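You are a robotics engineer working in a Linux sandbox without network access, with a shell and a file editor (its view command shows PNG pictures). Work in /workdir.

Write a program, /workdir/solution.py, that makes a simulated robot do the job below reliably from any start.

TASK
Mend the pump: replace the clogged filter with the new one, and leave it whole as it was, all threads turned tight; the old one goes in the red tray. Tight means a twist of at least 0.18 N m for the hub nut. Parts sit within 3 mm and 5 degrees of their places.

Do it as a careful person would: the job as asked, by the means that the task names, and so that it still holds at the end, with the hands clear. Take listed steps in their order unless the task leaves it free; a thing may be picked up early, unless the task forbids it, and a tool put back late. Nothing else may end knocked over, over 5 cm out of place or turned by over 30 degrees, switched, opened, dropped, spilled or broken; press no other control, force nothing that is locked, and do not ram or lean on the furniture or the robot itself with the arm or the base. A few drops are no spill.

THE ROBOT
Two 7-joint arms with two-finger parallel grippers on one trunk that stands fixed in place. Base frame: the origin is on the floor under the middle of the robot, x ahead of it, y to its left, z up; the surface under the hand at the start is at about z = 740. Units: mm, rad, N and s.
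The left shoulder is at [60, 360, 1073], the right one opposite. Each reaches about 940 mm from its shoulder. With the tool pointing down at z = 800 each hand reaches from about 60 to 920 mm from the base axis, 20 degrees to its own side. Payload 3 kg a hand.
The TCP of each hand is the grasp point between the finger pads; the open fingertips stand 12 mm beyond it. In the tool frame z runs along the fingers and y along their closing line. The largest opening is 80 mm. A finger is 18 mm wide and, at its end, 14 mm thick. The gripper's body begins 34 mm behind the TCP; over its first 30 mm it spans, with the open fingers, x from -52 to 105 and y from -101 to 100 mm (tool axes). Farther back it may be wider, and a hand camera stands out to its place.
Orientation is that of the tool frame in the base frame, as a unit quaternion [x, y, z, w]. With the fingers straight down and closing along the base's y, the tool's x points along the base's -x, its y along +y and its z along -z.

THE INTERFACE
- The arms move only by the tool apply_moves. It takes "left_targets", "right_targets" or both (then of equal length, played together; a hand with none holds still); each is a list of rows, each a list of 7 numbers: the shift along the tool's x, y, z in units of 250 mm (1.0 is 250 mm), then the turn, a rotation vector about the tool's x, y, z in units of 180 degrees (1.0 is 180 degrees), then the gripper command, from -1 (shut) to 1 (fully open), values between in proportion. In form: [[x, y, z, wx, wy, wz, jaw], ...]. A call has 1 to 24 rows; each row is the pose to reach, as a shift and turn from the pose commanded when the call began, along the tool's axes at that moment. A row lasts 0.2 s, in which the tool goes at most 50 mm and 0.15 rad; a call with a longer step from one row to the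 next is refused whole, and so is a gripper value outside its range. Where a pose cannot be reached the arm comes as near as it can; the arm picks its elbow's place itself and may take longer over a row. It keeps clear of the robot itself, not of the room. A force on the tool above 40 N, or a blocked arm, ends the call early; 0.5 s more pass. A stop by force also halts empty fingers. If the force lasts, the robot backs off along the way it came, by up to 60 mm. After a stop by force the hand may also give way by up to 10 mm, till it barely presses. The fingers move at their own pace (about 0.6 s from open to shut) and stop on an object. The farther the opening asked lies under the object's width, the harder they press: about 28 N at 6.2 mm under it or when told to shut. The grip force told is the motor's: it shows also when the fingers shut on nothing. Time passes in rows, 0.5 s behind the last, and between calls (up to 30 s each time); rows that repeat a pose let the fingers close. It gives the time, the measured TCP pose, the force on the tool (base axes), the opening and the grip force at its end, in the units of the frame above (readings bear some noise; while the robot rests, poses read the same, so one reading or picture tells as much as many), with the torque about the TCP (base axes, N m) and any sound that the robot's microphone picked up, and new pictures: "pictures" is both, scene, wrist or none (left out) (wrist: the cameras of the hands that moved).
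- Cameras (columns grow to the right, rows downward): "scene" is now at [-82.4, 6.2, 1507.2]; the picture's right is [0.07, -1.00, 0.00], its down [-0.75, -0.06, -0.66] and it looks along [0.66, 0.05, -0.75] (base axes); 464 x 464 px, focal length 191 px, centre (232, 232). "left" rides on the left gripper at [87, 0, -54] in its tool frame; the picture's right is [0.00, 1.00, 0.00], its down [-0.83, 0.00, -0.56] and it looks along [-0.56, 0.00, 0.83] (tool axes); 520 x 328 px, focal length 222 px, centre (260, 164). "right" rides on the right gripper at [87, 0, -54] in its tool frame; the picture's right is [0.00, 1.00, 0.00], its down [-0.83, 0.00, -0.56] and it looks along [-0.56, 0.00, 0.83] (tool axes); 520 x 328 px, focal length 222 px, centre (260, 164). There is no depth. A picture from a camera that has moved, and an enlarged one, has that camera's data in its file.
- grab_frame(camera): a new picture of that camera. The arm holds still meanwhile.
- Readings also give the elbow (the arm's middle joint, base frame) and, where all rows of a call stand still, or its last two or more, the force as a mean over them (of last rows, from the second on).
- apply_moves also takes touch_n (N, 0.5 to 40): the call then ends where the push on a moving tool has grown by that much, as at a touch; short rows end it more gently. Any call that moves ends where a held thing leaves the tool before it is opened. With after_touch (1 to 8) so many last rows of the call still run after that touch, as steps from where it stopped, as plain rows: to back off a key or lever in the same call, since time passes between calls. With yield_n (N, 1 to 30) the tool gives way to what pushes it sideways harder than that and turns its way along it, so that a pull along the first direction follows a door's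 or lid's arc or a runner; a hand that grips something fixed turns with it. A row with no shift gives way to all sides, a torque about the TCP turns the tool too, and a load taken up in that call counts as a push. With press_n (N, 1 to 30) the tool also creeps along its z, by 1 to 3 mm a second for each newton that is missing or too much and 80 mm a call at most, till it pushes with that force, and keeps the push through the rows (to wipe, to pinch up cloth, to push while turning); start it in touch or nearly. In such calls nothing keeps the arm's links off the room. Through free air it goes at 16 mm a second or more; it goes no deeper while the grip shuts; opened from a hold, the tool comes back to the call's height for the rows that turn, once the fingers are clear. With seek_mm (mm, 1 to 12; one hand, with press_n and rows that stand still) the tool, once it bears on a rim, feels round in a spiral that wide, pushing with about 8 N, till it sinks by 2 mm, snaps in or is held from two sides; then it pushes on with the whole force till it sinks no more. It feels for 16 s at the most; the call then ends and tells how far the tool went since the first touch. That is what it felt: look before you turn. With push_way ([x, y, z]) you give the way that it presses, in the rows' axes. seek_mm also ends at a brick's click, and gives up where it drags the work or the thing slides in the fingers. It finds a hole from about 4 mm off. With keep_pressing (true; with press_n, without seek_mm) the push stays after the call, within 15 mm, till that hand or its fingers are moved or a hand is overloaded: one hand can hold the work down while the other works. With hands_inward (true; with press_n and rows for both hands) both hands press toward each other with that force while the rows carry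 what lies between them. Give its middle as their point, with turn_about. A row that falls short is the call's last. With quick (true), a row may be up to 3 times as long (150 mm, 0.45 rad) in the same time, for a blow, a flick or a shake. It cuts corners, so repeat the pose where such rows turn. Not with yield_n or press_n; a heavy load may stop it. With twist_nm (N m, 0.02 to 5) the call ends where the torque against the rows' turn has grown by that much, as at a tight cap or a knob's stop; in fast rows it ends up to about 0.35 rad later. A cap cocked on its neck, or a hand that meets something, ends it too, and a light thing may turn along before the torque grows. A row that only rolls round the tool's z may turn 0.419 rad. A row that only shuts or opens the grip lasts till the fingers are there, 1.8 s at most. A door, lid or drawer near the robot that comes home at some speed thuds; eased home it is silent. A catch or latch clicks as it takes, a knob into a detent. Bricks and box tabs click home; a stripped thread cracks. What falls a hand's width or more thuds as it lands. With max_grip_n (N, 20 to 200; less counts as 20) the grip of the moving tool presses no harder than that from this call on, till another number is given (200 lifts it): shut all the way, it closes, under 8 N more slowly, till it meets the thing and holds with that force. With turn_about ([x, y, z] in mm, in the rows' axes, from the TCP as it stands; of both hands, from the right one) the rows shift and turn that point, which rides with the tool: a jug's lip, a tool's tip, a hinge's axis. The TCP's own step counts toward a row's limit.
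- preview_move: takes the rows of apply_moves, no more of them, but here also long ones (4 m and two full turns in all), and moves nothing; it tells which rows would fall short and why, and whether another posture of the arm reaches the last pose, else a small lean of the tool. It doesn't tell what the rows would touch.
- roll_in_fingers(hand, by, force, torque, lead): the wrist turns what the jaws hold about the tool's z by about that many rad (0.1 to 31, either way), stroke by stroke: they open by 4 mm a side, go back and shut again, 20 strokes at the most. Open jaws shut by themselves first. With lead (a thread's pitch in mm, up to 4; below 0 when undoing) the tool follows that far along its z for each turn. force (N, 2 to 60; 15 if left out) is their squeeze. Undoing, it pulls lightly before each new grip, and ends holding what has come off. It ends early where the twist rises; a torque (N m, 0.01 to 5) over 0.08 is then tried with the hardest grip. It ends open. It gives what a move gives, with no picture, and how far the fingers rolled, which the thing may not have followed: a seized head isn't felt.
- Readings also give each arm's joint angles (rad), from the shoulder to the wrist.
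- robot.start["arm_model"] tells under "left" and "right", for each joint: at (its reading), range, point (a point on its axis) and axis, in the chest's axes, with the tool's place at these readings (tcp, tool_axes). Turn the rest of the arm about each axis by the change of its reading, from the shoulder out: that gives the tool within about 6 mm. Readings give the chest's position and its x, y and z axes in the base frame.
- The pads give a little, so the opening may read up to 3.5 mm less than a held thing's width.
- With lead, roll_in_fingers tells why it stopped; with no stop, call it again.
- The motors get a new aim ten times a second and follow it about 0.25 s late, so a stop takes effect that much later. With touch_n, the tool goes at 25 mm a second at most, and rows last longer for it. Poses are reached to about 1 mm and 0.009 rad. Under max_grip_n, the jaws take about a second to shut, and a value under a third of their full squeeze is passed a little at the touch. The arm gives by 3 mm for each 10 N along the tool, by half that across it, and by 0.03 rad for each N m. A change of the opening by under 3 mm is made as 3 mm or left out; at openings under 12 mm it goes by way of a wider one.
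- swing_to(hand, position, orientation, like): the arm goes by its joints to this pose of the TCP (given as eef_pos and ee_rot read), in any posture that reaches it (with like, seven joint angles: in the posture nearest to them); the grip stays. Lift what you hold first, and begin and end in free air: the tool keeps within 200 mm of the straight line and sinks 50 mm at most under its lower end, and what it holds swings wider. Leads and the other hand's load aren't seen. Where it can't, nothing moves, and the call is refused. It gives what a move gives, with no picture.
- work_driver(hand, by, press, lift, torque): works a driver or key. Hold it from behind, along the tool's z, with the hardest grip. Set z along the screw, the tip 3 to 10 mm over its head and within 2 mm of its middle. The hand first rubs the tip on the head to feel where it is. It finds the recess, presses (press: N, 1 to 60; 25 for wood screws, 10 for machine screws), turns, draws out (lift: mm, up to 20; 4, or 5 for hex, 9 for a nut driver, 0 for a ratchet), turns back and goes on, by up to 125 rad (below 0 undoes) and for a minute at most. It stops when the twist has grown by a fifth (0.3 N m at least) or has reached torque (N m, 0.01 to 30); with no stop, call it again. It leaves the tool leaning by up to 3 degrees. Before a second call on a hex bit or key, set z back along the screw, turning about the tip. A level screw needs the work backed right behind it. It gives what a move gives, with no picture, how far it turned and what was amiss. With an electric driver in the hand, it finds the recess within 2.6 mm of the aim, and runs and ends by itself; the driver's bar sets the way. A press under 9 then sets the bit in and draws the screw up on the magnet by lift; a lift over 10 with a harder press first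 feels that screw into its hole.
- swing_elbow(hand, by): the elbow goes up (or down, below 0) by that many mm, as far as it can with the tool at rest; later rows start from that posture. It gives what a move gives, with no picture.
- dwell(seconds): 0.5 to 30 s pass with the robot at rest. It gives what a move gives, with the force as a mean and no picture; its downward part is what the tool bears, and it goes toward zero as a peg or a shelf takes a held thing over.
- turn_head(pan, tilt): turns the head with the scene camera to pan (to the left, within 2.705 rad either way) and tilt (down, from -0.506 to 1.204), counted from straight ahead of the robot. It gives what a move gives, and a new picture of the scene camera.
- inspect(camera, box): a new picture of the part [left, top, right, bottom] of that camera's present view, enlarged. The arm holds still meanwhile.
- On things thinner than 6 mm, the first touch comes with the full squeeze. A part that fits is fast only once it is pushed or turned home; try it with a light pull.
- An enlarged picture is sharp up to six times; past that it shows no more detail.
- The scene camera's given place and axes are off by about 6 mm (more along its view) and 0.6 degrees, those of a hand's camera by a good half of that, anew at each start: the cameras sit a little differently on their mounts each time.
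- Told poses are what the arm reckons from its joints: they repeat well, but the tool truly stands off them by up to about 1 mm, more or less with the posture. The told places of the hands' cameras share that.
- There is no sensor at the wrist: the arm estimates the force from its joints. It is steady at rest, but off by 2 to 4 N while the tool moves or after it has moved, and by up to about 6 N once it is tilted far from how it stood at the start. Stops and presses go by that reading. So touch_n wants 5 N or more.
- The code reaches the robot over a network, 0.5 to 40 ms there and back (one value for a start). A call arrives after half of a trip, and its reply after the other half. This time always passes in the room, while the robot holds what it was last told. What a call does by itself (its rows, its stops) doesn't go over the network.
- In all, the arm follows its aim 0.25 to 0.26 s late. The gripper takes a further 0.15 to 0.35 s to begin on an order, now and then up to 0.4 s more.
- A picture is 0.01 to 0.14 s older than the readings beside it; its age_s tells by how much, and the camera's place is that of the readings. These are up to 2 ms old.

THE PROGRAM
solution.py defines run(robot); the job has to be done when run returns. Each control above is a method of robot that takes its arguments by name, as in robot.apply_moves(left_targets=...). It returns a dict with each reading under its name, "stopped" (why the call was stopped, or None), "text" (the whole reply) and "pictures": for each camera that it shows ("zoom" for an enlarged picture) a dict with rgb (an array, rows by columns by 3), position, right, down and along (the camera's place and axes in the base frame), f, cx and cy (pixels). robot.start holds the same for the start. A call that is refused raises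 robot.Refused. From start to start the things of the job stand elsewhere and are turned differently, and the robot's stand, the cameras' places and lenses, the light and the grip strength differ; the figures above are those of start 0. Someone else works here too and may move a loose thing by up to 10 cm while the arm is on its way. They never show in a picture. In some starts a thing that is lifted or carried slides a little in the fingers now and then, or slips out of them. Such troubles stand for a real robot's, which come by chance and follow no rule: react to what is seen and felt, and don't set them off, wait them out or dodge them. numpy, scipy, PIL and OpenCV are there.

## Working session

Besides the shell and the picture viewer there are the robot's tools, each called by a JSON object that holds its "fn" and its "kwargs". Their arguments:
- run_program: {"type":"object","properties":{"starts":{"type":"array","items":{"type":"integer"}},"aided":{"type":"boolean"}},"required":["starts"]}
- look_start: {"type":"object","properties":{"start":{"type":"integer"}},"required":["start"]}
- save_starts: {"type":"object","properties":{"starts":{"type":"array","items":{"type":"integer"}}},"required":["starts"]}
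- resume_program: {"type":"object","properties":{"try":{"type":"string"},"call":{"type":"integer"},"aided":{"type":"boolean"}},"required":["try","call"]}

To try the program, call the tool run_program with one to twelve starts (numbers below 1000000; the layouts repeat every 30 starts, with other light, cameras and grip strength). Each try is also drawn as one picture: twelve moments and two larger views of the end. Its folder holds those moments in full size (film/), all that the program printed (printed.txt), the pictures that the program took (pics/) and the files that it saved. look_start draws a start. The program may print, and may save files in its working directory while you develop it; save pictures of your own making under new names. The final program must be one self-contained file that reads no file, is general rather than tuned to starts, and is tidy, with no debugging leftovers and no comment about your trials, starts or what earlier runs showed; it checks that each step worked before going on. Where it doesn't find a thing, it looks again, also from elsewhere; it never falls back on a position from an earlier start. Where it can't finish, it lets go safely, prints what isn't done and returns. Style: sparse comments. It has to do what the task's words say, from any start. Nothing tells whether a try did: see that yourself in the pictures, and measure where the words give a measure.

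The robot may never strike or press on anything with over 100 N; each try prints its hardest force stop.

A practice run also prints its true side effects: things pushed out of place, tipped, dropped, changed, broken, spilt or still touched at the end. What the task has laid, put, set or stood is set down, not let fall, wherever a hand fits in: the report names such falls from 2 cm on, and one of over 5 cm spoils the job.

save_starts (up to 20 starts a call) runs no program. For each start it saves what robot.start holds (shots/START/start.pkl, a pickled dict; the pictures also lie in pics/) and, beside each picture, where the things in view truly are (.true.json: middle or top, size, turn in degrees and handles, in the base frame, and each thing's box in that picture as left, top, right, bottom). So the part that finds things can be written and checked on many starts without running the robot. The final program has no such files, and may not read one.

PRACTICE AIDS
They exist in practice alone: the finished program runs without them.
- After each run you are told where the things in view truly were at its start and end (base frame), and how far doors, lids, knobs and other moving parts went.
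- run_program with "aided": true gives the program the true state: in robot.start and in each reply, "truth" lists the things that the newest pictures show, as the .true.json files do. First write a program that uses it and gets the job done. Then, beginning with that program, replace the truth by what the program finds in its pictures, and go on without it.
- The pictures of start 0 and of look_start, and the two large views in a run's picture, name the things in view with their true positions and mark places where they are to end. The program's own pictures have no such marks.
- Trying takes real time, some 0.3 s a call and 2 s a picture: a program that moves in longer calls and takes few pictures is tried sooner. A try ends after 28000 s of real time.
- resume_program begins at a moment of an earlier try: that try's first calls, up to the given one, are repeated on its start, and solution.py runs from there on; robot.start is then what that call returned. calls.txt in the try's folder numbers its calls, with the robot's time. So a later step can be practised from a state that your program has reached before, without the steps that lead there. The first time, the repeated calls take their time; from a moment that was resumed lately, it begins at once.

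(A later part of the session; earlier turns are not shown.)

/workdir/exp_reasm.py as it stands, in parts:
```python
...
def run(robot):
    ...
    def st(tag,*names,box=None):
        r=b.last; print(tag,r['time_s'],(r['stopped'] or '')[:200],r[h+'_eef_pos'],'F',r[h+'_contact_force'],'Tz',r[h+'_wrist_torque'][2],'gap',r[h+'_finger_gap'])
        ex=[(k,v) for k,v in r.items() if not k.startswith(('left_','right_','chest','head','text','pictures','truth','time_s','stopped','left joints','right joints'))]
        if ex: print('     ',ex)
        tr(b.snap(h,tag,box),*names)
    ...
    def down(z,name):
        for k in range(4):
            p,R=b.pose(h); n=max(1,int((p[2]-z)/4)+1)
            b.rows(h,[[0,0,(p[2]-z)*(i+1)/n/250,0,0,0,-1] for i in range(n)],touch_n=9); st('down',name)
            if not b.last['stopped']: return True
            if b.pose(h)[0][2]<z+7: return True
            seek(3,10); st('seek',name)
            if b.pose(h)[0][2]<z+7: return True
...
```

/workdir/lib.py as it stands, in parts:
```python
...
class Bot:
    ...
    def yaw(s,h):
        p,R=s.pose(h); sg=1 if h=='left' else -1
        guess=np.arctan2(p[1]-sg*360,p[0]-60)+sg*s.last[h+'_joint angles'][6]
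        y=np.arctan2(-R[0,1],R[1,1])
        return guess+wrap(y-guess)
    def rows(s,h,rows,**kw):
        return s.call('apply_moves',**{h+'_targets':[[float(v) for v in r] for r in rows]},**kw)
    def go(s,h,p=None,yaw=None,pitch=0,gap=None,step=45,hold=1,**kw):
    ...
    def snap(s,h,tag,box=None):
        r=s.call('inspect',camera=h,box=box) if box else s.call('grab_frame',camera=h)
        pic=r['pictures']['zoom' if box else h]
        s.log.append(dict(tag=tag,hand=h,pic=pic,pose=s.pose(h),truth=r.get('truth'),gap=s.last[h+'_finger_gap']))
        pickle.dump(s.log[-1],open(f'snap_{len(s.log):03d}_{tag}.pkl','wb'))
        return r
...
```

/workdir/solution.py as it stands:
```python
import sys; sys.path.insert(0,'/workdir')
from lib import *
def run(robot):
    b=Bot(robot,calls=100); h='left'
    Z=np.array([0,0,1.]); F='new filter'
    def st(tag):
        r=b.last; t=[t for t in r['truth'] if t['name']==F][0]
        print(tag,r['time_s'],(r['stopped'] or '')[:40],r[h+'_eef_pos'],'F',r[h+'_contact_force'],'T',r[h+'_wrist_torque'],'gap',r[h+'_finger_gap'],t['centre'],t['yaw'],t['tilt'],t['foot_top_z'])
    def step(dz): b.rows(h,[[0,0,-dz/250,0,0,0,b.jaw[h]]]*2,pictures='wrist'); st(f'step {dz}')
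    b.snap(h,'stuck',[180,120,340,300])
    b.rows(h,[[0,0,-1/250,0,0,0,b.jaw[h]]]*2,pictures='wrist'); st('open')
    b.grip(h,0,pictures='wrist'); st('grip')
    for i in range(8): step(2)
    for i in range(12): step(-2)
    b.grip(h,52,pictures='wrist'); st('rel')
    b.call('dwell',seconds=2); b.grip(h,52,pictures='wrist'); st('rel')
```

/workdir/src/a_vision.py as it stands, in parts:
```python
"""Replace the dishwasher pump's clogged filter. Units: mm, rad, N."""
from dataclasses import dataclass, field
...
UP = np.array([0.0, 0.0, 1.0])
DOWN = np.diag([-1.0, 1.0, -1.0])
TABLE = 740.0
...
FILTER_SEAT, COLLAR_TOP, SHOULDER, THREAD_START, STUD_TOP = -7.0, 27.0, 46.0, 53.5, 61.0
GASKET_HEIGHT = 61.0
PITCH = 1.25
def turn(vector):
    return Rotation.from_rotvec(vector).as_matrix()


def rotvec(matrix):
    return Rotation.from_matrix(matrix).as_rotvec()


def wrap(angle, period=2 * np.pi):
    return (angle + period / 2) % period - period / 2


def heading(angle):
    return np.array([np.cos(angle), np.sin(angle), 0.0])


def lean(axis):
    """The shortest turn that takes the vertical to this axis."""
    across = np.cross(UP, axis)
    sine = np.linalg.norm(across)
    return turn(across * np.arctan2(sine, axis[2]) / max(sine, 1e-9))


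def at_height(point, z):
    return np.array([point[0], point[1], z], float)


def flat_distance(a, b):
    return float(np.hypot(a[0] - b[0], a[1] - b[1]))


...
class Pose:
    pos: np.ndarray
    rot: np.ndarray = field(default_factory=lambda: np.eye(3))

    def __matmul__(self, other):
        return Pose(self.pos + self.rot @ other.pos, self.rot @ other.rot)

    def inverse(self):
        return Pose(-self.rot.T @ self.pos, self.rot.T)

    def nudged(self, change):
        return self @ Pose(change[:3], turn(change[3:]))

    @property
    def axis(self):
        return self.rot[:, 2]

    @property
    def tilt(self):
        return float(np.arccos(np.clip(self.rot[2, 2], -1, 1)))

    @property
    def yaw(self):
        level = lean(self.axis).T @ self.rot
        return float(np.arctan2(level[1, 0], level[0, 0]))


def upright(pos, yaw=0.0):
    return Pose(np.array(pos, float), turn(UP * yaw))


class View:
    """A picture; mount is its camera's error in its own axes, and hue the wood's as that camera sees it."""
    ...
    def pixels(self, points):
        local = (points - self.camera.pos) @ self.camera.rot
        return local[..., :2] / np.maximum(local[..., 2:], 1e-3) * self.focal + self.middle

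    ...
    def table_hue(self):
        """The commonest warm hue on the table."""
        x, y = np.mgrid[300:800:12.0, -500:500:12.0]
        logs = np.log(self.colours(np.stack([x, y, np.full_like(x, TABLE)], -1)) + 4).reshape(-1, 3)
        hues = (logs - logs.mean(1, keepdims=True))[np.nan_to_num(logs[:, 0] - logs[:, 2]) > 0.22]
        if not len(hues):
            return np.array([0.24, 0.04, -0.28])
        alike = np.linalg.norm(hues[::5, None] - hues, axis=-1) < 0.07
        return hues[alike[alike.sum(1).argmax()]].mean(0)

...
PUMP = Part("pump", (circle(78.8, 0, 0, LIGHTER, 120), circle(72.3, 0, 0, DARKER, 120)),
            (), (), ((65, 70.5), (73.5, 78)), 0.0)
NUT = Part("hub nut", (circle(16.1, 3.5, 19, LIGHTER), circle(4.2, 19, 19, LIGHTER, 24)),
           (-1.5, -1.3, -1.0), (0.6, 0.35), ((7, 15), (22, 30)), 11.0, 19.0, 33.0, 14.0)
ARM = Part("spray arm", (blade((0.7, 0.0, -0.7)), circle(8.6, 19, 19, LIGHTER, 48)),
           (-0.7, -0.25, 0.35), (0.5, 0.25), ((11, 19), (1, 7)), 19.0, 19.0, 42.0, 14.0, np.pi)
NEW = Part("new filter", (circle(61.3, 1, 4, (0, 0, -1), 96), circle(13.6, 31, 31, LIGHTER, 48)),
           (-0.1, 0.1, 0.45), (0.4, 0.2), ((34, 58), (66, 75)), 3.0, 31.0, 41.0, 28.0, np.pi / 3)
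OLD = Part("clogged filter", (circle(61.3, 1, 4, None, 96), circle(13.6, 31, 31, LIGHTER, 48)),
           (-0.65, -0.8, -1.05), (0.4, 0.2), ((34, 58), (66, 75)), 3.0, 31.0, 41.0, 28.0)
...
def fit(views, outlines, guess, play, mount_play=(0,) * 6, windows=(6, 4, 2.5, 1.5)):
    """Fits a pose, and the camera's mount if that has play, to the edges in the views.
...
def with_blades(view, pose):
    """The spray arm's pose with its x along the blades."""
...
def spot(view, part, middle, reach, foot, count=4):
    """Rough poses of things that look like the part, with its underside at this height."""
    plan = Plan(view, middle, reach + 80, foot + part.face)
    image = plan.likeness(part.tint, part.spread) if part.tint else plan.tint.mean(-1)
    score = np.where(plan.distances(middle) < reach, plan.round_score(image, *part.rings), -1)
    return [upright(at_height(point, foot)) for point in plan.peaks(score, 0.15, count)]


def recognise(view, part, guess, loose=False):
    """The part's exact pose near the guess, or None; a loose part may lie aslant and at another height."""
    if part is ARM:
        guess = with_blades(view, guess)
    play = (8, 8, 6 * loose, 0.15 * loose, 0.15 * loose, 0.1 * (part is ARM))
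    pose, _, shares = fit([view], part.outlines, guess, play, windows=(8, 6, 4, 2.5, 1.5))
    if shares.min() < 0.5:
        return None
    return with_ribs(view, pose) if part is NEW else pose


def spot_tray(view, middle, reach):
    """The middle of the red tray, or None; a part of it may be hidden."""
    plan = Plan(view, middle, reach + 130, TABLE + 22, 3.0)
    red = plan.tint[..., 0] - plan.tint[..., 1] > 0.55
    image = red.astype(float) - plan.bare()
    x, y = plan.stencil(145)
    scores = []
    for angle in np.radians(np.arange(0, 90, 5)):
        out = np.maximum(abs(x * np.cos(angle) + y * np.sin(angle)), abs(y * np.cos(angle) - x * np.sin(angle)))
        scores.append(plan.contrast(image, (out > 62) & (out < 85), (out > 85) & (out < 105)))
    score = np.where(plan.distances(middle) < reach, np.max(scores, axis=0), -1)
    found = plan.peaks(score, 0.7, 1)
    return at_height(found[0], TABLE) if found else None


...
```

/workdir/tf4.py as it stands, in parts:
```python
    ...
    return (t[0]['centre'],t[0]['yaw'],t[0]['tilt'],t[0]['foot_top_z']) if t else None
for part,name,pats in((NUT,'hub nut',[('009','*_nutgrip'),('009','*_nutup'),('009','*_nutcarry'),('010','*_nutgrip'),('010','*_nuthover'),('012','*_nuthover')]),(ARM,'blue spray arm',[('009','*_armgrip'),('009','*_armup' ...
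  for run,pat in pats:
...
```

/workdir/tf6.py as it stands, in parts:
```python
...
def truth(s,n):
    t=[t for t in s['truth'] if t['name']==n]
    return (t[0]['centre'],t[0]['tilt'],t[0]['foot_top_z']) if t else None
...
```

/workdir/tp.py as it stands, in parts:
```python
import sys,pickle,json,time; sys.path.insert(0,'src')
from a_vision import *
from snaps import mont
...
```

```bash
cd /workdir; df -h /workdir | tail -1; sed -i 's/logs\[:, 2\]) > 0.22\]/logs[:, 2]) > 0.16]/; s/^GASKET_HEIGHT = 61.0/GASKET_HEIGHT = 60.5/' src/a_vision.py
cat > src/b_motion.py <<'EOF'


class Trouble(Exception):
    """The job cannot go on."""


class Slip(Exception):
    """The part has left the fingers."""


class Rig:
    """The robot, with its latest readings and its scene camera."""

    def __init__(self, robot):
        self.robot = robot
        self.readings = dict(robot.start)
        self.hue = View(robot.start["pictures"]["scene"]).hue
        self.box = None

    def call(self, control, **arguments):
        reply = getattr(self.robot, control)(**arguments)
        self.readings.update(reply)
        return reply

    def overview(self):
        """An enlarged picture of the table."""
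        if self.box is None:
            view = View(self.call("turn_head", pan=0.0, tilt=0.85)["pictures"]["scene"])
            corners = view.pixels(np.array([(x, y, TABLE) for x in (220, 900) for y in (-620, 620)], float))
            size = view.rgb.shape[1::-1]
            self.box = [int(edge) for edge in (*np.maximum(corners.min(0), 0), *np.minimum(corners.max(0), size))]
        return View(self.call("inspect", camera="scene", box=self.box)["pictures"]["zoom"], hue=self.hue)


class Hand:
    """One arm. Its poses have z up along the fingers, so that upright means pointing down."""

    def __init__(self, rig, side):
        self.rig, self.side = rig, side
        self.sign = 1 if side == "left" else -1
        self.shoulder = np.array([60.0, 360.0 * self.sign, 1073.0])
        self.hue = View(rig.robot.start["pictures"][side]).hue
        self.mount = np.zeros(6)
        self.jaw = 1.0
        self.pump = None
        self.part = None
        self.held = None

    def reading(self, name):
        return self.rig.readings[f"{self.side}_{name}"]

    @property
    def pose(self):
        rot = Rotation.from_quat(self.reading("ee_rot")).as_matrix()
        return Pose(np.array(self.reading("eef_pos"), float), rot @ DOWN)

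    @property
    def load(self):
        """The pose of the part in the fingers."""
        return self.pose @ self.held

    def bearing(self, point):
        return float(np.arctan2(point[1] - self.shoulder[1], point[0] - self.shoulder[0]))

    def wrist_middle(self, point):
        """The yaw at which the wrist stands in the middle of its range."""
        return self.bearing(point) - 0.87 * self.sign

    def easiest(self, pose, period):
        """Of the poses that differ by turns of this period, the one that suits the wrist."""
        turns = wrap(pose.yaw - self.bearing(pose.pos) + 0.3 * self.sign, period)
        return pose.turned_to(self.bearing(pose.pos) - 0.3 * self.sign + turns)

    def over(self, point, z):
        return upright(at_height(point, z), self.bearing(point))

    def look(self):
        return View(self.rig.call("grab_frame", camera=self.side)["pictures"][self.side], self.mount, self.hue)

    def row(self, pose):
        change = self.pose.inverse() @ pose
        return [*(DOWN @ change.pos / 250), *(DOWN @ rotvec(change.rot) / np.pi), self.jaw]

    def still(self, count=1):
        return [[0.0] * 6 + [self.jaw]] * count

    def play(self, rows, **options):
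        """Tells whether the rows ran to their end."""
        rows = [[float(number) for number in row] for row in rows]
        reply = self.rig.call("apply_moves", **{f"{self.side}_targets": rows}, **options)
        if self.part and ("left the tool" in (reply["stopped"] or "") or self.reading("finger_gap") < 10):
            self.part = None
            raise Slip
        if any("out of reach" in key for key in reply):
            raise Trouble("a pose is out of reach")
        return not reply["stopped"]

    def move(self, goal, step=45.0, **options):
        """Goes straight to a pose, never winding the wrist past its ends. Tells whether it got there."""
        ends = []
        for pose in (self.pose, goal):
            middle = self.wrist_middle(pose.pos)
            ends.append(np.array([*pose.pos, *rotvec(lean(pose.axis)), middle + wrap(pose.yaw - middle)]))
        way = ends[1] - ends[0]
        turning = np.linalg.norm(way[3:6]) + abs(way[6])
        count = int(max(np.linalg.norm(way[:3]) / step, turning / 0.14)) + 1
        stages = [ends[0] + way * min(k / count, 1) for k in range(1, count + 2)]
        poses = [Pose(stage[:3], turn(stage[3:6]) @ turn(UP * stage[6])) for stage in stages]
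        return all(self.play([self.row(pose) for pose in poses[first:first + 21]], **options)
                   for first in range(0, len(poses), 21))

    def go(self, goal, step=45.0):
        if not self.move(goal, step):
            raise Trouble(f"the {self.side} hand is blocked")

    def travel(self, goal):
        """Goes to a pose by a way that clears the pump."""
        start = self.pose
        if flat_distance(start.pos, goal.pos) > 15 or np.linalg.norm(rotvec(start.rot.T @ goal.rot)) > 0.15:
            hang = max(-self.held.pos[2], 12) if self.part else 12
            clear = TABLE + GASKET_HEIGHT + STUD_TOP + 15 + hang
            if start.pos[2] < clear - 5:
                self.go(start.raised(clear - start.pos[2]))
            if goal.pos[2] < clear - 5:
                self.go(goal.raised(clear - goal.pos[2]))
        self.go(goal)

    def feel(self, goal, force=7.0):
        """Goes slowly to a pose, or till it touches something."""
        for _ in range(3):
            start = self.pose
            if self.move(goal, 4.0, touch_n=force) or np.linalg.norm(self.pose.pos - start.pos) < 2:
                break

    def roll(self, angle, rise=0.0, pace=0.4, **options):
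        """Turns about the fingers' axis, anticlockwise from above. Tells whether it got there."""
        count = int(np.ceil(abs(angle) / pace))
        return self.play([[0, 0, -rise * k / count / 250, 0, 0, -angle * k / count / np.pi, self.jaw]
                          for k in range(1, count + 1)], **options)

    def set_gap(self, gap):
        """Sets the opening for the moves to come."""
        self.part = None
        self.jaw = min(gap / 40 - 1, 1.0)

    def open(self, gap):
        self.set_gap(gap)
        self.play(self.still())

    def shut(self, part):
        """Tells whether the fingers stopped at the part's width."""
        self.jaw = -1.0
        self.play(self.still())
        return abs(self.reading("finger_gap") - part.width + 1) < 4

    def rest(self):
        self.set_gap(80)
        self.travel(upright((480, 400 * self.sign, 1040)))
EOF
python3 - <<'EOF'
s=open('/workdir/src/a_vision.py').read()
s=s.replace('''    @property
    def axis(self):''','''    def raised(self, by):
        return Pose(self.pos + by * UP, self.rot)

    def along(self, by):
        return Pose(self.pos + by * self.axis, self.rot)

    def turned_to(self, yaw):
        return Pose(self.pos, lean(self.axis) @ turn(UP * yaw))

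    @property
    def axis(self):''',1)
s=s.replace('''def spot_tray(''','''def in_fingers(view, part, tool, held):
    """The part's pose in the tool, or None; small changes are within the error of the fit."""
    play = (3, 1.5, 3, 0.02, 0.1, 0.05 * (part is ARM))
    slides = [(0, 0, 0)] + [(x, z, pitch) for x in (0, -5, 5) for z in (0, -6) for pitch in (0, -0.2, 0.2, -0.45, 0.45)]
    fits = []
    for x, z, pitch in slides:
        guess = tool @ Pose(np.array([x, 0, z], float), turn((0, pitch, 0))) @ held
        pose, _, shares = fit([view], part.outlines, guess, play, windows=(5, 3, 2, 1.2))
        fits.append((min(shares[0] / 0.5, shares[1] / 0.7), tool.inverse() @ pose))
        if fits[0][0] > 1:
            break
    quality, seen = max(fits, key=lambda entry: entry[0])
    if quality < 0.7:
        return None
    change = held.inverse() @ seen
    same = np.hypot(*change.pos[:2]) < 1.2 and abs(change.pos[2]) < 1.8 and change.tilt < 0.03
    return held if same else seen


def spot_tray(''',1)
s=s.replace('def recognise(view, part, guess, loose=False):','def recognise(view, part, guess, loose=False, least=0.5):').replace('if shares.min() < 0.5:','if shares.min() < least:')
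open('/workdir/src/a_vision.py','w').write(s)
EOF
cat > src/c_job.py <<'EOF'


PALM = 34.0
STROKE = 4.8
LEAD = PITCH * STROKE / (2 * np.pi)


class Job:
    def __init__(self, robot):
        self.rig = Rig(robot)
        self.left, self.right = Hand(self.rig, "left"), Hand(self.rig, "right")
        self.places = {}
        self.blades = None

    def steps(self):
        return [("find the pump", self.survey),
                ("take the hub nut off", self.remove_nut),
                ("take the spray arm off", self.remove_arm),
                ("put the clogged filter in the red tray", self.remove_filter),
                ("fit the new filter", self.fit_filter),
                ("put the spray arm back", self.fit_arm),
                ("screw the hub nut on tight", self.fit_nut),
                ("take the hands clear", self.right.rest)]

    # Looking

    def vantages(self, hand, near, hints):
        """Takes the hand to ever wider viewpoints; yields the view, the point aimed at and the reach round it."""
        def aims():
            if near is not None:
                yield near, 900, 60
                yield near, 1000, 170
            for hint in hints():
                yield hint, 960, 130
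            for x, y in ((550, 0), (550, 300), (400, 150), (700, 150), (400, 400), (700, 400), (400, -100)):
                yield np.array([x, y * hand.sign, 0.0]), 1040, 200

        for aim, z, reach in aims():
            hand.travel(hand.over(aim - (reach - 60) * 0.5 * heading(hand.bearing(aim)), z))
            yield hand.look(), aim, reach

    def find(self, hand, part, near, feet, loose=False):
        def hints():
            middle = np.array([560.0, 100.0 * hand.sign])
            return [guess.pos for guess in spot(self.rig.overview(), part, middle, 480, feet[0], 3)]

        for view, aim, reach in self.vantages(hand, near, hints):
            for foot in feet:
                for guess in spot(view, part, aim, reach, foot):
                    pose = recognise(view, part, guess, loose or not hand.mount.any())
                    if pose:
                        return pose
        raise Trouble(f"the {part.name} is not to be found")

    def find_tray(self, hand, near):
        def hints():
            hint = spot_tray(self.rig.overview(), np.array([560.0, -250.0]), 450)
            return [] if hint is None else [hint]

        for view, aim, reach in self.vantages(hand, near, hints):
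            tray = spot_tray(view, aim, reach + 60)
            if tray is not None:
                return tray
        raise Trouble("the red tray is not to be found")

    def calibrate(self, hand, near):
        """Measures the pump and the hand camera's mount together, from several sides of the gasket."""
        for _ in range(3):
            near = self.find(hand, PUMP, near, [TABLE + GASKET_HEIGHT]).pos
            middle, views = hand.wrist_middle(near), []
            for roll, height, back, pitch in ((-1.6, 170, 0, 0), (-0.8, 110, 70, 0), (0, 95, 0, 0),
                                              (0.8, 150, -30, -0.3), (1.6, 100, 0, 0)):
                yaw = middle + roll * -hand.sign
                pose = upright(at_height(near, TABLE + GASKET_HEIGHT + height), yaw)
                hand.travel(pose.nudged(np.array([-back, 0, 0, 0, pitch, 0])))
                views.append(hand.look())
            guess = upright(at_height(near, TABLE + GASKET_HEIGHT))
            pump, change, _ = fit(views, PUMP.outlines, guess, (10, 10, 1.5, 0, 0, 0),
                                  (3, 3, 4, 0.007, 0.007, 0.007), (8, 6, 4, 2.5, 1.5))
            for view in views:
                view.camera = view.camera.nudged(change)
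            checks = [recognise(view, PUMP, pump, least=0.4) for view in views]
            note("calibrate", hand.side, pump.pos, change * [1, 1, 1, 100, 100, 100], [c and c.pos - pump.pos for c in checks])
            if all(check and flat_distance(check.pos, pump.pos) < 1.5 for check in checks):
                hand.mount, hand.pump = hand.mount + change, pump
                return views
        raise Trouble("the pump cannot be measured")

    def watch_pump(self, hand, view):
        """Measures the pump anew. Tells whether it still stands where it stood."""
        before = hand.pump
        hand.pump = recognise(view, PUMP, before, least=0.25)
        note("pump", hand.pump and hand.pump.pos)
        if hand.pump is None:
            hand.pump = before
            hand.pump = self.find(hand, PUMP, before.pos, [before.pos[2]])
            return False
        return flat_distance(hand.pump.pos, before.pos) < 4

    def look_at_pump(self, hand, yaw):
        for _ in range(4):
            hand.travel(hand.pump.raised(95).turned_to(yaw))
            view = hand.look()
            if self.watch_pump(hand, view):
                return view
        raise Trouble("the pump does not stand still")

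    def watch_load(self, hand, view):
        """Measures the part in the fingers anew. Tells whether it sits as it sat."""
        before = hand.held
        hand.held = in_fingers(view, hand.part, hand.pose, before) or before
        note("load", hand.held.pos, np.degrees(rotvec(hand.held.rot)), hand.held is before)
        return hand.held is before

    # Handling

    def grip(self, hand, part, pose, hold):
        """Grips a part that lies at this pose. Tells whether it sits well in the fingers."""
        grasp = pose.along(hold)
        grasp = hand.easiest(grasp, np.pi if part is ARM else 0.01)
        hand.set_gap(part.width + 22)
        hand.travel(grasp.along(part.height - hold + 18))
        hand.feel(grasp)
        held = hand.pose.inverse() @ pose
        held.pos[1] = 0
        if np.linalg.norm(hand.pose.pos - grasp.pos) < 3.5 and hand.shut(part):
            hand.held = in_fingers(hand.look(), part, hand.pose, held)
            note("grip", part.name, held.pos, hand.held and (hand.held.pos, np.degrees(rotvec(hand.held.rot))))
            if hand.held and np.linalg.norm(hand.held.pos - held.pos) < 4:
                hand.part = part
                return True
        self.let_go(hand, part)
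        return False

    def let_go(self, hand, part):
        hand.open(part.width + 16)
        hand.go(hand.pose.along(45))

    def pick(self, hand, part, pose, loose=False):
        """Takes hold of a part that was last seen at this pose."""
        for _ in range(6):
            hand.set_gap(part.width + 22)
            above = upright(pose.pos, pose.yaw).raised(part.height + 50)
            hand.travel(hand.easiest(above, np.pi if part is ARM else 0.01))
            seen = recognise(hand.look(), part, pose, loose)
            note("pick", part.name, pose.pos, seen and (seen.pos, np.degrees(seen.tilt), np.degrees(seen.yaw)))
            if seen is None:
                pose, loose = self.find_astray(hand, part, pose.pos), True
                continue
            if part is ARM:
                seen = seen.turned_to(pose.yaw + wrap(seen.yaw - pose.yaw, np.pi))
            hold = part.hold
            if flat_distance(seen.pos, hand.pump.pos) < 12:
                hold = max(hold, hand.pump.pos[2] + STUD_TOP - PALM + 1.5 - seen.pos[2])
            if flat_distance(seen.pos, pose.pos) < 10 and self.grip(hand, part, seen, hold):
                return
            pose = seen
        raise Trouble(f"the {part.name} cannot be gripped")

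    def find_astray(self, hand, part, near):
        hand.set_gap(80)
        return self.find(hand, part, near, TABLE + np.arange(3.0, 130.0, 14.0), True)

    def deliver(self, hand, action):
        """Lifts the gripped part and takes it where it belongs, fetching it again if it slips."""
        part = hand.part
        for _ in range(5):
            try:
                self.lift(hand)
                return action()
            except Slip:
                note("SLIP", part.name, hand.pose.pos)
                self.pick(hand, part, self.find_astray(hand, part, hand.pose.pos), True)
        raise Trouble(f"the {part.name} keeps slipping")

    def lift(self, hand):
        load = hand.load
        if flat_distance(load.pos, hand.pump.pos) < 12:
            hand.go(hand.pose.raised(max(hand.pump.pos[2] + STUD_TOP + 12 - load.pos[2], 5)), 6.0)
        else:
            hand.go(hand.pose.raised(20), 8.0)

    def carry(self, hand, goal):
        """Takes the part in the fingers to this pose, as far as its turn about its bore matters."""
        tool = goal @ hand.held.inverse()
        if hand.part is not ARM:
            period = hand.part.period or 0.01
            tool = goal.turned_to(goal.yaw + hand.easiest(tool, period).yaw - tool.yaw) @ hand.held.inverse()
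        hand.travel(tool)

    def lower(self, hand, foot, force=7.0):
        """Lowers the part till it touches, at most a little past this height. Gives what is still missing."""
        hand.feel(hand.pose.raised(foot - 2.5 - hand.load.pos[2]), force)
        return hand.load.pos[2] - foot

    def set_down(self, hand, goal):
        """Tells whether the part found level ground at this pose; if not, it stays in the fingers."""
        part = hand.part
        self.carry(hand, goal.raised(30))
        if not self.watch_load(hand, hand.look()):
            self.carry(hand, goal.raised(30))
        if self.lower(hand, goal.pos[2]) > 5:
            hand.go(hand.pose.raised(30))
            return False
        self.places[part] = hand.load
        self.let_go(hand, part)
        return True

    def free_place(self, hand, length, taken):
        for _ in range(2):
            place = free_place(self.rig.overview(), hand.pump.pos, hand.shoulder, length, taken)
            if place:
                return place
            hand.travel(upright((520, 430 * hand.sign, 1040)))
        raise Trouble("there is no free place on the table")

    def park(self, hand, place):
        part, taken = hand.part, []
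        for _ in range(3):
            if part is ARM:
                place = hand.easiest(place @ hand.held.inverse(), np.pi) @ hand.held
            if self.set_down(hand, place):
                self.places[part] = recognise(hand.look(), part, self.places[part]) or self.places[part]
                return
            taken.append(place.pos)
            place = self.free_place(hand, 280 * (part is ARM), taken)
        raise Trouble(f"the {part.name} cannot be set down")

    def thread_on(self, hand, yaw, ledge):
        """Lowers the part's bore over the spindle, past the ledge at this height over the gasket."""
        for _ in range(4):
            self.carry(hand, hand.pump.raised(STUD_TOP + 14).turned_to(yaw))
            view = hand.look()
            self.watch_load(hand, view)
            if not self.watch_pump(hand, view):
                continue
            self.carry(hand, hand.pump.raised(STUD_TOP + 6).turned_to(yaw))
            foot = hand.pump.pos[2] + ledge - 5
            if self.lower(hand, foot) > 3:
                note("seek", hand.load.pos)
                hand.play(hand.still(3), press_n=9, seek_mm=3)
            note("threaded", hand.load.pos)
            if hand.load.pos[2] - foot < 3:
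                return
            self.lift(hand)
        raise Trouble(f"the {hand.part.name} does not go onto the spindle")

    # The nut

    def at_nut(self, hand, foot, roll):
        return hand.pump.raised(foot + NUT.hold).turned_to(hand.wrist_middle(hand.pump.pos) + roll)

    def reach_nut(self, hand, foot, roll):
        hand.set_gap(NUT.width + 16)
        self.look_at_pump(hand, self.at_nut(hand, foot, roll).yaw)
        hand.go(self.at_nut(hand, foot + 22, roll))
        hand.feel(self.at_nut(hand, foot, roll))

    def grip_nut(self, hand, foot, roll):
        """Takes a new grip on the nut on its stud, with the wrist at this roll from its middle."""
        back = roll - wrap(hand.pose.yaw - hand.wrist_middle(hand.pump.pos))
        if abs(back) > 0.15:
            hand.open(NUT.width + 13)
            hand.roll(back)
        for _ in range(3):
            hand.play([hand.row(self.at_nut(hand, foot, roll))])
            if hand.shut(NUT):
                return
            self.let_go(hand, NUT)
            self.reach_nut(hand, foot, roll)
        raise Trouble("the hub nut cannot be gripped")

    def unscrew(self, hand):
        foot = SHOULDER
        self.reach_nut(hand, foot, -STROKE / 2)
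        for stroke in range(14):
            self.grip_nut(hand, foot, -STROKE / 2)
            hand.roll(STROKE, LEAD)
            foot = min(foot + LEAD, THREAD_START)
            if stroke >= 5:
                start = hand.pose
                hand.move(start.raised(2.8), 2.0)
                note("pull", stroke, hand.pose.pos[2] - start.pos[2], hand.reading("contact_force"))
                if hand.pose.pos[2] - start.pos[2] > 1.8 and hand.move(start.raised(6), 1.5, touch_n=7):
                    hand.part, hand.held = NUT, upright(-NUT.hold * UP)
                    return
        raise Trouble("the hub nut does not come off")

    def screw_on(self, hand):
        foot = THREAD_START
        for stroke in range(14):
            self.grip_nut(hand, foot, STROKE / 2)
            rest = hand.reading("wrist_torque")[2]
            rise = max(SHOULDER - foot, -LEAD)
            foot += rise
            if not hand.roll(-STROKE, rise, 0.4 if stroke < 5 else 0.2, twist_nm=0.1):
                break
        else:
            raise Trouble("the hub nut does not come to its seat")
        for _ in range(15):
            note("twist", stroke, hand.pose.yaw, hand.reading("wrist_torque")[2] - rest)
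            if hand.reading("wrist_torque")[2] - rest > 0.28:
                return
            if wrap(hand.pose.yaw - hand.wrist_middle(hand.pump.pos)) < -STROKE / 2 - 0.1:
                self.grip_nut(hand, foot, 0)
            hand.roll(-0.06)
        raise Trouble("the hub nut does not get tight")

    # The steps

    def survey(self):
        self.left.rest()
        self.right.rest()
        hand = self.right
        views = self.calibrate(hand, None)
        seat = with_blades(views[0], hand.pump.raised(COLLAR_TOP))
        self.blades = fit(views, ARM.outlines[:1], seat, (0, 0, 0, 0, 0, 0.1))[0].yaw
        note("blades", np.degrees(self.blades))

    def remove_nut(self):
        hand = self.right
        overview = self.rig.overview()
        arm = free_place(overview, hand.pump.pos, hand.shoulder, 280, [])
        taken = [arm.pos + k * heading(arm.yaw) for k in range(-140, 141, 35)] if arm else []
        place = free_place(overview, hand.pump.pos, hand.shoulder, 0, taken) or self.free_place(hand, 0, [])
        self.unscrew(hand)
        self.deliver(hand, lambda: self.park(hand, place))

    def remove_arm(self):
        hand = self.right
        seat = hand.easiest(hand.pump.raised(COLLAR_TOP).turned_to(self.blades), np.pi)
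        self.blades = seat.yaw
        self.look_at_pump(hand, seat.yaw)
        place = self.free_place(hand, 280, [self.places[NUT].pos])
        self.pick(hand, ARM, hand.pump.raised(COLLAR_TOP).turned_to(self.blades))
        self.deliver(hand, lambda: self.park(hand, place))

    def remove_filter(self):
        hand = self.right
        tray = self.find_tray(hand, None)
        self.look_at_pump(hand, hand.bearing(hand.pump.pos))
        self.pick(hand, OLD, hand.pump.raised(FILTER_SEAT))

        def into_tray():
            near = tray
            for _ in range(4):
                near, before = self.find_tray(hand, near), near
                if flat_distance(near, before) < 25 and self.set_down(hand, upright(near).raised(4)):
                    return
            raise Trouble("the clogged filter does not go into the tray")

        self.deliver(hand, into_tray)
        view = hand.look()
        note("tray", tray, self.places[OLD].pos, spot_tray(view, tray, 100), recognise(view, OLD, self.places[OLD], True))
        hand.rest()

    def fit_filter(self):
        hand = self.left
        self.calibrate(hand, self.right.pump.pos)
        self.pick(hand, NEW, self.find(hand, NEW, None, [TABLE + 8], True), True)

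        def onto_spindle():
            self.thread_on(hand, self.blades, COLLAR_TOP)
            lowest = hand.pump.pos[2] + STUD_TOP - PALM + 3
            for _ in range(2):
                hand.move(hand.pose.raised(lowest - hand.pose.pos[2]), 3.0, touch_n=30)
            note("pushed", hand.load.pos)
            top = hand.load.pos[2] + NEW.height
            hand.open(NEW.width + 12)
            return top

        top = self.deliver(hand, onto_spindle)
        yaw = hand.pose.yaw
        hand.go(upright(at_height(hand.pump.pos, top + 17), yaw))
        hand.open(31)
        hand.play(hand.still(12), press_n=28)
        note("pressed", hand.pose.pos - hand.pump.pos)
        hand.go(hand.pose.raised(30))
        hand.set_gap(80)
        seen = recognise(self.look_at_pump(hand, yaw), NEW, hand.pump.raised(FILTER_SEAT), True, 0.3)
        note("seated", seen and (seen.pos - hand.pump.pos, np.degrees(seen.tilt), np.degrees(wrap(seen.yaw - self.blades, np.pi / 3))))
        hand.rest()

    def fit_arm(self):
        hand = self.right
        self.pick(hand, ARM, self.places[ARM])

        def onto_spindle():
            yaw = hand.easiest(hand.pump.turned_to(self.blades) @ hand.held.inverse(), np.pi).yaw + hand.held.yaw
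            self.thread_on(hand, yaw, SHOULDER)
            note("arm missing", self.lower(hand, hand.pump.pos[2] + COLLAR_TOP))
            self.let_go(hand, ARM)

        self.deliver(hand, onto_spindle)
        seen = recognise(hand.look(), ARM, hand.pump.raised(COLLAR_TOP), True, 0.3)
        note("arm", seen and (seen.pos - hand.pump.pos, np.degrees(seen.tilt), np.degrees(wrap(seen.yaw - self.blades, np.pi))))

    def fit_nut(self):
        hand = self.right
        self.pick(hand, NUT, self.places[NUT])
        self.deliver(hand, lambda: self.thread_on(hand, 0, STUD_TOP))
        note("nut missing", self.lower(hand, hand.pump.pos[2] + THREAD_START))
        hand.open(NUT.width + 13)
        self.screw_on(hand)
        self.let_go(hand, NUT)
        view = self.look_at_pump(hand, self.blades)
        seen = recognise(view, NUT, hand.pump.raised(SHOULDER), True, 0.3)
        arm = fit([view], ARM.outlines[:1], with_blades(view, hand.pump.raised(COLLAR_TOP)), (0, 0, 0, 0, 0, 0.1))[0]
        note("nut", seen and seen.pos - hand.pump.pos, np.degrees(wrap(arm.yaw - self.blades, np.pi)))


def run(robot):
    job = Job(robot)
    steps = job.steps()
    for index, (_, step) in enumerate(steps):
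        try:
            step()
        except (Trouble, Slip, robot.Refused) as trouble:
            print(f"Stopped: {trouble}. Not done: {'; '.join(name for name, _ in steps[index:])}.")
            return
    print("The pump is mended.")
EOF
cat > dev.py <<'EOF'
import sys,time,pickle,os,traceback,numpy as np
np.set_printoptions(precision=2,suppress=True,linewidth=200)
LOG=[None]
def note(*a):
    if LOG[0]: print('  #',*a,file=LOG[0],flush=True)
SHORT={'hub nut':'N','blue spray arm':'A','new filter':'F','clogged filter':'O','dishwasher pump':'P','red tray':'T','spare part board':'B','pump leaflet':'L'}
class Proxy:
    def __init__(s,robot,replay=None,upto=0,calls=900,wall=2700):
        s.r=robot; s.Refused=robot.Refused; s.n=0; s.t0=time.time(); s.calls=calls; s.wall=wall; s.upto=upto; s.truth={}
        LOG[0]=open('log.txt','w'); s.out=open('replies.pkl','wb')
        s.old=open(f'/workdir/runs/{replay}/replies.pkl','rb') if replay else None
        s.start=pickle.load(s.old)[1] if replay else robot.start
        pickle.dump(('start',s.start),s.out); s.hand='right'; s.changes(s.start)
    def changes(s,r):
        o=[]
        for t in r.get('truth') or []:
            if t['name'] not in SHORT: continue
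            v=f"{SHORT[t['name']]}{[int(c) for c in t['centre']]} y{t.get('yaw',0):.0f} t{t.get('tilt',0)} f{t['foot_top_z'][0]:.0f}".replace(', ',',')
            if s.truth.get(t['name'])!=v: s.truth[t['name']]=v; o.append(v)
        if o: print('  TRUE',' '.join(o),file=LOG[0],flush=True)
    def __getattr__(s,name):
        def f(**kw):
            s.n+=1
            if s.n>s.calls or time.time()-s.t0>s.wall: raise RuntimeError('budget')
            if s.n<=s.upto:
                nm,r=pickle.load(s.old); assert nm==name,(s.n,nm,name)
            else: r=getattr(s.r,name)(**kw)
            pickle.dump((name,r),s.out); s.out.flush()
            if 'left_targets' in kw or kw.get('camera')=='left' or kw.get('hand')=='left': s.hand='left'
            elif 'right_targets' in kw or kw.get('camera')=='right' or kw.get('hand')=='right': s.hand='right'
            h=s.hand; st=[x.name for x in traceback.extract_stack()[:-1] if x.filename.endswith('solution.py') and x.name not in('run','call','play','<lambda>','<genexpr>','deliver','move','job_run')]
            rows=kw.get(h+'_targets'); opt={k:v for k,v in kw.items() if not k.endswith('targets') and k!='camera'}
            ex=[f'{k}={v}' for k,v in r.items() if not k.startswith(('left_','right_','chest','head','text','pictures','truth','time_s','stopped','left joints','right joints'))]
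            if name in('grab_frame','inspect'): print(s.n,name,kw.get('camera'),'>'.join(st[-3:]),file=LOG[0],flush=True)
            else: print(s.n,r.get('time_s'),'>'.join(st[-3:]),h[0],len(rows) if rows else name,opt or '',r.get(h+'_eef_pos'),'q7',r[h+'_joint angles'][6],'F',r.get(h+'_contact_force'),'Tz',r[h+'_wrist_torque'][2],'g',r.get(h+'_finger_gap'),(r.get('stopped') or '')[:60],*[e[:200] for e in ex],file=LOG[0],flush=True)
            s.changes(r)
            return r
        return f
EOF
cat > build.py <<'EOF'
import sys,re
src=''.join(open(f'/workdir/src/{n}.py').read() for n in('a_vision','b_motion','c_job'))
if sys.argv[1:2]==['final']:
    src=''.join(l for l in src.splitlines(True) if not l.lstrip().startswith('note('))
else:
    extra=f",replay='{sys.argv[1]}',upto={sys.argv[2]}" if len(sys.argv)>2 else ''
    src=src.replace('def run(robot):','def job_run(robot):')+f'''

import sys,time; sys.path.insert(0,'/workdir')
from dev import Proxy,note
def run(robot):
    p=Proxy(robot{extra})
    try: job_run(p)
    finally: print('calls',p.n,'wall',round(time.time()-p.t0))
'''
open('/workdir/solution.py','w').write(src)
EOF
python3 build.py; python3 -c "import solution"; python3 -m pyflakes solution.py 2>&1 | head
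```

```text
/dev/vda        252G  1.6G   80G   2% /
python3.13: No module named pyflakes
```

{"fn": "run_program", "kwargs": {"starts": [0], "aided": true}}

```text
start 0: the program ran to its end; ended at 337 s after 270 calls; force stops 0; side effects: dwp nut is still touched; picture: runs/014_start0/film.png
truly, at the start (base frame, mm): dishwasher pump middle [585.0, 19.0, 801.0], turned -125.0 degrees; new filter middle [736.0, 318.0, 763.0], turned 151.0 degrees; blue spray arm middle [596.0, 35.0, 838.0], turned -125.0 degrees; hub nut middle [596.0, 35.0, 857.0], turned -125.0 degrees; clogged filter middle [596.0, 35.0, 809.0], turned -125.0 degrees; dwp scrap top [642.0, -278.0, 744.0], turned -85.0 degrees; red tray middle [642.0, -278.0, 752.0], turned -85.0 degrees; spare part board middle [662.0, 315.0, 744.0], turned -99.0 degrees
truly, at the end (base frame, mm): dishwasher pump middle [584.0, 19.0, 801.0], turned -125.0 degrees; new filter middle [596.0, 35.0, 810.0], turned 115.0 degrees; blue spray arm middle [595.0, 35.0, 838.0], turned -125.0 degrees; hub nut middle [595.0, 35.0, 863.0], turned 178.0 degrees; clogged filter middle [642.0, -279.0, 759.0], turned -155.0 degrees; dwp scrap top [642.0, -278.0, 744.0], turned -85.0 degrees; spare part board middle [662.0, 315.0, 744.0], turned -99.0 degrees; red tray middle [642.0, -278.0, 752.0], turned -85.0 degrees; pump leaflet middle [996.0, 132.0, 873.0], turned -95.0 degrees
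truly, parts that move: iron heat dial turns from 0 (shut) to 270 (open) degrees: 0 at the start, 0 to 0 on the way, 0 at the end
Stopped: the hub nut does not get tight. Not done: screw the hub nut on tight; take the hands clear.
calls 270 wall 564
```

```bash
cd /workdir; grep '#' runs/014_start0/log.txt | cut -c1-260; tail -75 runs/014_start0/log.txt | grep -v '# twist' | head -50 | cut -c1-220
```

```text
  # calibrate right [594.81  34.82 802.03] [ 1.02 -0.83 -5.37 -0.11  0.24  0.34] [array([0.03, 0.01, 0.  ]), array([-0.  ,  0.05,  0.  ]), array([-0. , -0.1,  0. ]), array([-0.21,  0.29,  0.  ]), array([0.03, 0.03, 0.  ])]
  # blades 55.01218971363156
  # pump [595.01  34.93 802.03]
  # pull 5 0.0 [-0.2, -0.2, -6.0]
  # pull 6 0.0 [5.1, 0.0, -2.9]
  # pull 7 2.1000000000000227 [0.1, 1.0, -0.7]
  # SLIP hub nut [ 492.4 -275.7  889.3]
  # pick hub nut [ 501.64 -246.63  743.43] None
  # pick hub nut [ 472.12 -165.58  742.81] (array([ 472.55, -164.51,  741.84]), np.float64(0.2538457692907215), np.float64(0.0014411359938585634))
  # grip hub nut [ -0.3    0.   -14.66] (array([ -0.3 ,   0.  , -14.66]), array([ -0.25,   0.32, -42.2 ]))
  # load [ -0.3    0.   -14.66] [ -0.25   0.32 -42.2 ] True
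  # pump [594.74  34.99 802.03]
  # pick spray arm [594.74  34.99 829.03] None
  # pick spray arm [598.8   38.55 824.42] (array([594.86,  36.55, 828.95]), np.float64(2.2055138413091577), np.float64(-124.9754555604091))
  # grip spray arm [  0.16   0.   -14.6 ] (array([ -1.76,   0.73, -15.02]), array([-0.62, -0.19,  0.25]))
  # load [ -1.76   0.73 -15.02] [-0.62 -0.19  0.25] True
  # pump [594.66  35.06 802.03]
  # pick clogged filter [594.66  35.06 795.03] (array([594.37,  35.05, 795.03]), np.float64(0.0), np.float64(0.0))
  # grip clogged filter [ -0.07   0.   -35.47] None
  # pick clogged filter [594.37  35.05 795.03] (array([593.95,  35.36, 795.03]), np.float64(0.0), np.float64(0.0))
  # grip clogged filter [ -0.3    0.   -35.87] None
  # pick clogged filter [593.95  35.36 795.03] (array([593.51,  35.85, 795.03]), np.float64(0.0), np.float64(0.0))
  # grip clogged filter [ -0.01   0.   -35.17] None
  # pick clogged filter [593.51  35.85 795.03] (array([593.87,  35.88, 795.03]), np.float64(0.0), np.float64(0.0))
  # grip clogged filter [ -0.14   0.   -35.57] (array([ -0.14,   0.  , -35.57]), array([ -0.24,   0.36, -54.26]))
  # load [ -0.14   0.   -35.57] [ -0.24   0.36 -54.26] True
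  # tray [ 634. -246.  740.] [ 641.11 -278.33  744.63] [ 644. -278.  740.] Pose(pos=array([ 640.97, -277.69,  744.63]), rot=array([[ 0.87,  0.49,  0.  ],
  # calibrate left [596.03  35.56 801.1 ] [ 2.06 -1.16 -1.2  -0.31 -0.1  -0.6 ] [array([-0.04, -0.04,  0.  ]), array([-0.04,  0.13,  0.  ]), array([ 0.02, -0.14,  0.  ]), array([ 0.04, -0.06,  0.  ]), array([-0.01,  0.08,  0.  ])]
  # pick new filter [736.4  318.69 748.68] (array([736.54, 318.71, 747.85]), np.float64(0.07626697293065186), np.float64(-28.000083361673468))
  # grip new filter [ -0.74   0.   -27.54] (array([ -0.74,   0.  , -27.54]), array([ 0.52,  0.08, -7.49]))
  # load [ -0.74   0.   -27.54] [ 0.52  0.08 -7.49] True
  # pump [596.14  35.55 801.1 ]
  # threaded [595.91  35.55 821.06]
  # pushed [596.01  35.65 803.46]
  # pressed [ 0.56  0.35 36.3 ]
  # pump [595.85  35.73 801.1 ]
  # seated (array([ 0.92, -0.16, -7.49]), np.float64(0.2618773623726297), np.float64(-0.012189713631553294))
  # pick spray arm [ 383.92 -123.35  740.3 ] (array([ 383.54, -122.98,  740.3 ]), np.float64(0.11678329517751426), np.float64(90.08387741771894))
  # grip spray arm [ -0.14   0.   -14.1 ] (array([ -0.14,   0.  , -14.1 ]), array([0.03, 0.14, 0.  ]))
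  # load [ -0.14   0.   -14.1 ] [0.03 0.14 0.  ] True
  # pump [594.32  35.43 802.03]
  # threaded [594.81  35.83 840.9 ]
  # arm missing 1.364310242854458
  # arm (array([ 0.9 ,  2.06, 26.71]), np.float64(1.5858693068573422), np.float64(-0.03681719333920867))
  # pick hub nut [ 463.04 -360.22  741.94] (array([ 463.06, -359.8 ,  741.94]), np.float64(0.3806849293154172), np.float64(-25.40009378315767))
  # grip hub nut [  0.47   0.   -14.46] (array([  0.47,   0.  , -14.46]), array([ -0.  ,  -0.23, -42.53]))
  # load [  0.47   0.   -14.46] [ -0.    -0.23 -42.53] True
  # pump [594.21  35.66 802.03]
  # threaded [594.06  34.7  855.64]
  # nut missing 0.11384502933628937
  # twist 1 -2.650665160058292 0.07
  # twist 1 -2.7059908725169555 0.15
  # twist 1 -2.767581025333222 0.05
  # twist 1 -2.8303642589667994 0.03
  # twist 1 -2.8849461982182034 0.04000000000000001
  # twist 1 -2.947231948269659 0.08
  # twist 1 -3.009520438733691 0.1
  # twist 1 -3.0655532369907736 0.12
  # twist 1 -3.123593139566175 0.09
  # twist 1 3.095600762349562 0.04000000000000001
  # twist 1 3.0335896528378568 0.11
  # twist 1 2.977468581802471 0.0
  # twist 1 2.910998560643711 0.01999999999999999
  # twist 1 2.8566673227826405 0.03
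  # twist 1 2.7919007719374984 0.1
238 301.1 carry>travel>go r 4  [462.5, -359.6, 891.0] q7 -0.867 F [-0.2, 1.2, -0.6] Tz -0.03 g 31.5 
  TRUE N[464,-359,885] y120 t0 f876
239 304.0 carry>travel>go r 11  [593.9, 35.4, 891.2] q7 -0.742 F [-0.1, -0.9, -1.4] Tz -0.14 g 31.5 
  TRUE N[595,36,885] y157 t1 f875
240 grab_frame right fit_nut>thread_on>look
  # load [  0.47   0.   -14.46] [ -0.    -0.23 -42.53] True
  # pump [594.21  35.66 802.03]
241 304.9 carry>travel>go r 2  [593.5, 34.2, 884.1] q7 -0.768 F [0.5, -0.9, 0.4] Tz -0.14 g 31.5 
  TRUE N[595,35,878] y157 t1 f868
242 306.6 thread_on>lower>feel r 5 {'touch_n': 7.0} [593.8, 34.3, 870.1] q7 -0.777 F [-0.6, -0.2, -0.4] Tz -0.05 g 31.5 stopped in row 5 (right hand): the force on the tool changed
  TRUE N[595,35,864] y158 t0 f855
243 307.5 thread_on>lower>feel r 2 {'touch_n': 7.0} [593.8, 34.3, 870.1] q7 -0.777 F [-0.5, 0.0, -0.4] Tz -0.06 g 31.5 
  # threaded [594.06  34.7  855.64]
244 308.8 fit_nut>lower>feel r 2 {'touch_n': 7.0} [593.8, 34.3, 870.1] q7 -0.777 F [-0.4, 0.0, -0.5] Tz -0.07 g 31.5 stopped in row 2 (right hand): the force on the tool changed
  # nut missing 0.11384502933628937
245 309.7 fit_nut>open r 1  [593.8, 34.3, 870.1] q7 -0.777 F [-0.5, 0.0, -0.7] Tz -0.04 g 46.4 
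246 310.4 screw_on>grip_nut>open r 1  [593.8, 34.3, 870.2] q7 -0.777 F [-0.3, -0.4, -0.5] Tz -0.05 g 46.4 
247 312.5 screw_on>grip_nut>roll r 8  [593.7, 34.3, 870.1] q7 -3.517 F [0.4, -1.0, -1.1] Tz -0.14 g 46.4 
248 313.2 fit_nut>screw_on>grip_nut r 1  [595.0, 35.6, 869.4] q7 -3.491 F [-0.5, -0.6, -1.4] Tz -0.04 g 46.4 
249 314.8 screw_on>grip_nut>shut r 1  [595.0, 35.6, 869.5] q7 -3.491 F [-0.5, -0.7, -1.2] Tz -0.07 g 30.4 
250 318.9 fit_nut>screw_on>roll r 12 {'twist_nm': 0.1} [594.4, 35.4, 868.2] q7 0.963 F [1.7, -1.0, 0.6] Tz -0.07 g 30.0 
  TRUE F[596,35,809] y115 t0 f794 N[595,35,863] y-118 t0 f854
251 320.0 screw_on>grip_nut>open r 1  [594.2, 35.3, 868.7] q7 0.967 F [2.2, 1.8, 1.0] Tz -0.1 g 46.4 
  TRUE F[596,35,810] y115 t0 f794
252 323.1 screw_on>grip_nut>roll r 13  [595.2, 36.2, 868.6] q7 -3.529 F [1.2, 1.1, 1.0] Tz -0.2 g 46.4 
253 323.8 fit_nut>screw_on>grip_nut r 1  [593.4, 35.2, 868.1] q7 -3.524 F [0.5, -0.1, -0.6] Tz -0.23 g 46.4 
254 325.4 screw_on>grip_nut>shut r 1  [594.2, 34.8, 868.1] q7 -3.524 F [2.5, -0.6, -0.7] Tz -0.16 g 30.4 
  TRUE N[595,35,863] y-117 t0 f854
255 326.4 fit_nut>screw_on>roll r 12 {'twist_nm': 0.1} [594.1, 34.9, 868.0] q7 -3.293 F [0.4, 0.3, 0.6] Tz -0.09 g 30.4 stopped in row 2 (right hand): the torque grew by the amount
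  TRUE N[595,35,863] y-132 t0 f854
256 327.1 fit_nut>screw_on>roll r 1  [594.1, 34.9, 868.0] q7 -3.243 F [0.4, 0.8, 0.0] Tz -0.01 g 30.4 
  TRUE N[595,35,863] y-135 t0 f854
257 327.8 fit_nut>screw_on>roll r 1  [594.1, 35.0, 868.0] q7 -3.187 F [-0.2, 2.3, -0.2] Tz -0.11 g 30.4 
  TRUE N[595,35,863] y-139 t0 f854
258 328.5 fit_nut>screw_on>roll r 1  [594.1, 35.0, 868.0] q7 -3.129 F [0.1, 0.8, -0.1] Tz -0.13 g 30.4 
  TRUE N[595,35,863] y-142 t0 f854
259 329.2 fit_nut>screw_on>roll r 1  [594.1, 35.0, 868.0] q7 -3.082 F [-0.4, 0.8, -0.8] Tz -0.12 g 30.4 
  TRUE N[595,35,863] y-145 t0 f854
260 329.9 fit_nut>screw_on>roll r 1  [594.0, 35.1, 868.0] q7 -3.012 F [-0.1, 2.0, -0.5] Tz -0.08 g 30.4 
  TRUE N[595,35,863] y-149 t0 f854
261 330.6 fit_nut>screw_on>roll r 1  [594.0, 35.1, 867.9] q7 -2.957 F [-0.2, -0.2, -0.9] Tz -0.06 g 30.4 
  TRUE N[595,35,863] y-152 t0 f854
262 331.3 fit_nut>screw_on>roll r 1  [594.0, 35.2, 867.9] q7 -2.908 F [-0.2, 0.1, -0.8] Tz -0.04 g 30.4 
  TRUE N[595,35,863] y-155 t0 f854
263 332.0 fit_nut>screw_on>roll r 1  [594.0, 35.2, 867.9] q7 -2.854 F [0.8, 0.3, -1.2] Tz -0.07 g 30.4 
  TRUE N[595,35,863] y-159 t0 f854
264 332.7 fit_nut>screw_on>roll r 1  [594.0, 35.2, 867.9] q7 -2.796 F [0.1, 1.2, -0.9] Tz -0.12 g 30.4 
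  TRUE N[595,35,863] y-163 t0 f854
265 333.4 fit_nut>screw_on>roll r 1  [594.0, 35.3, 867.9] q7 -2.74 F [1.2, 0.1, -1.0] Tz -0.05 g 30.4 
  TRUE N[595,35,863] y-166 t0 f854
```

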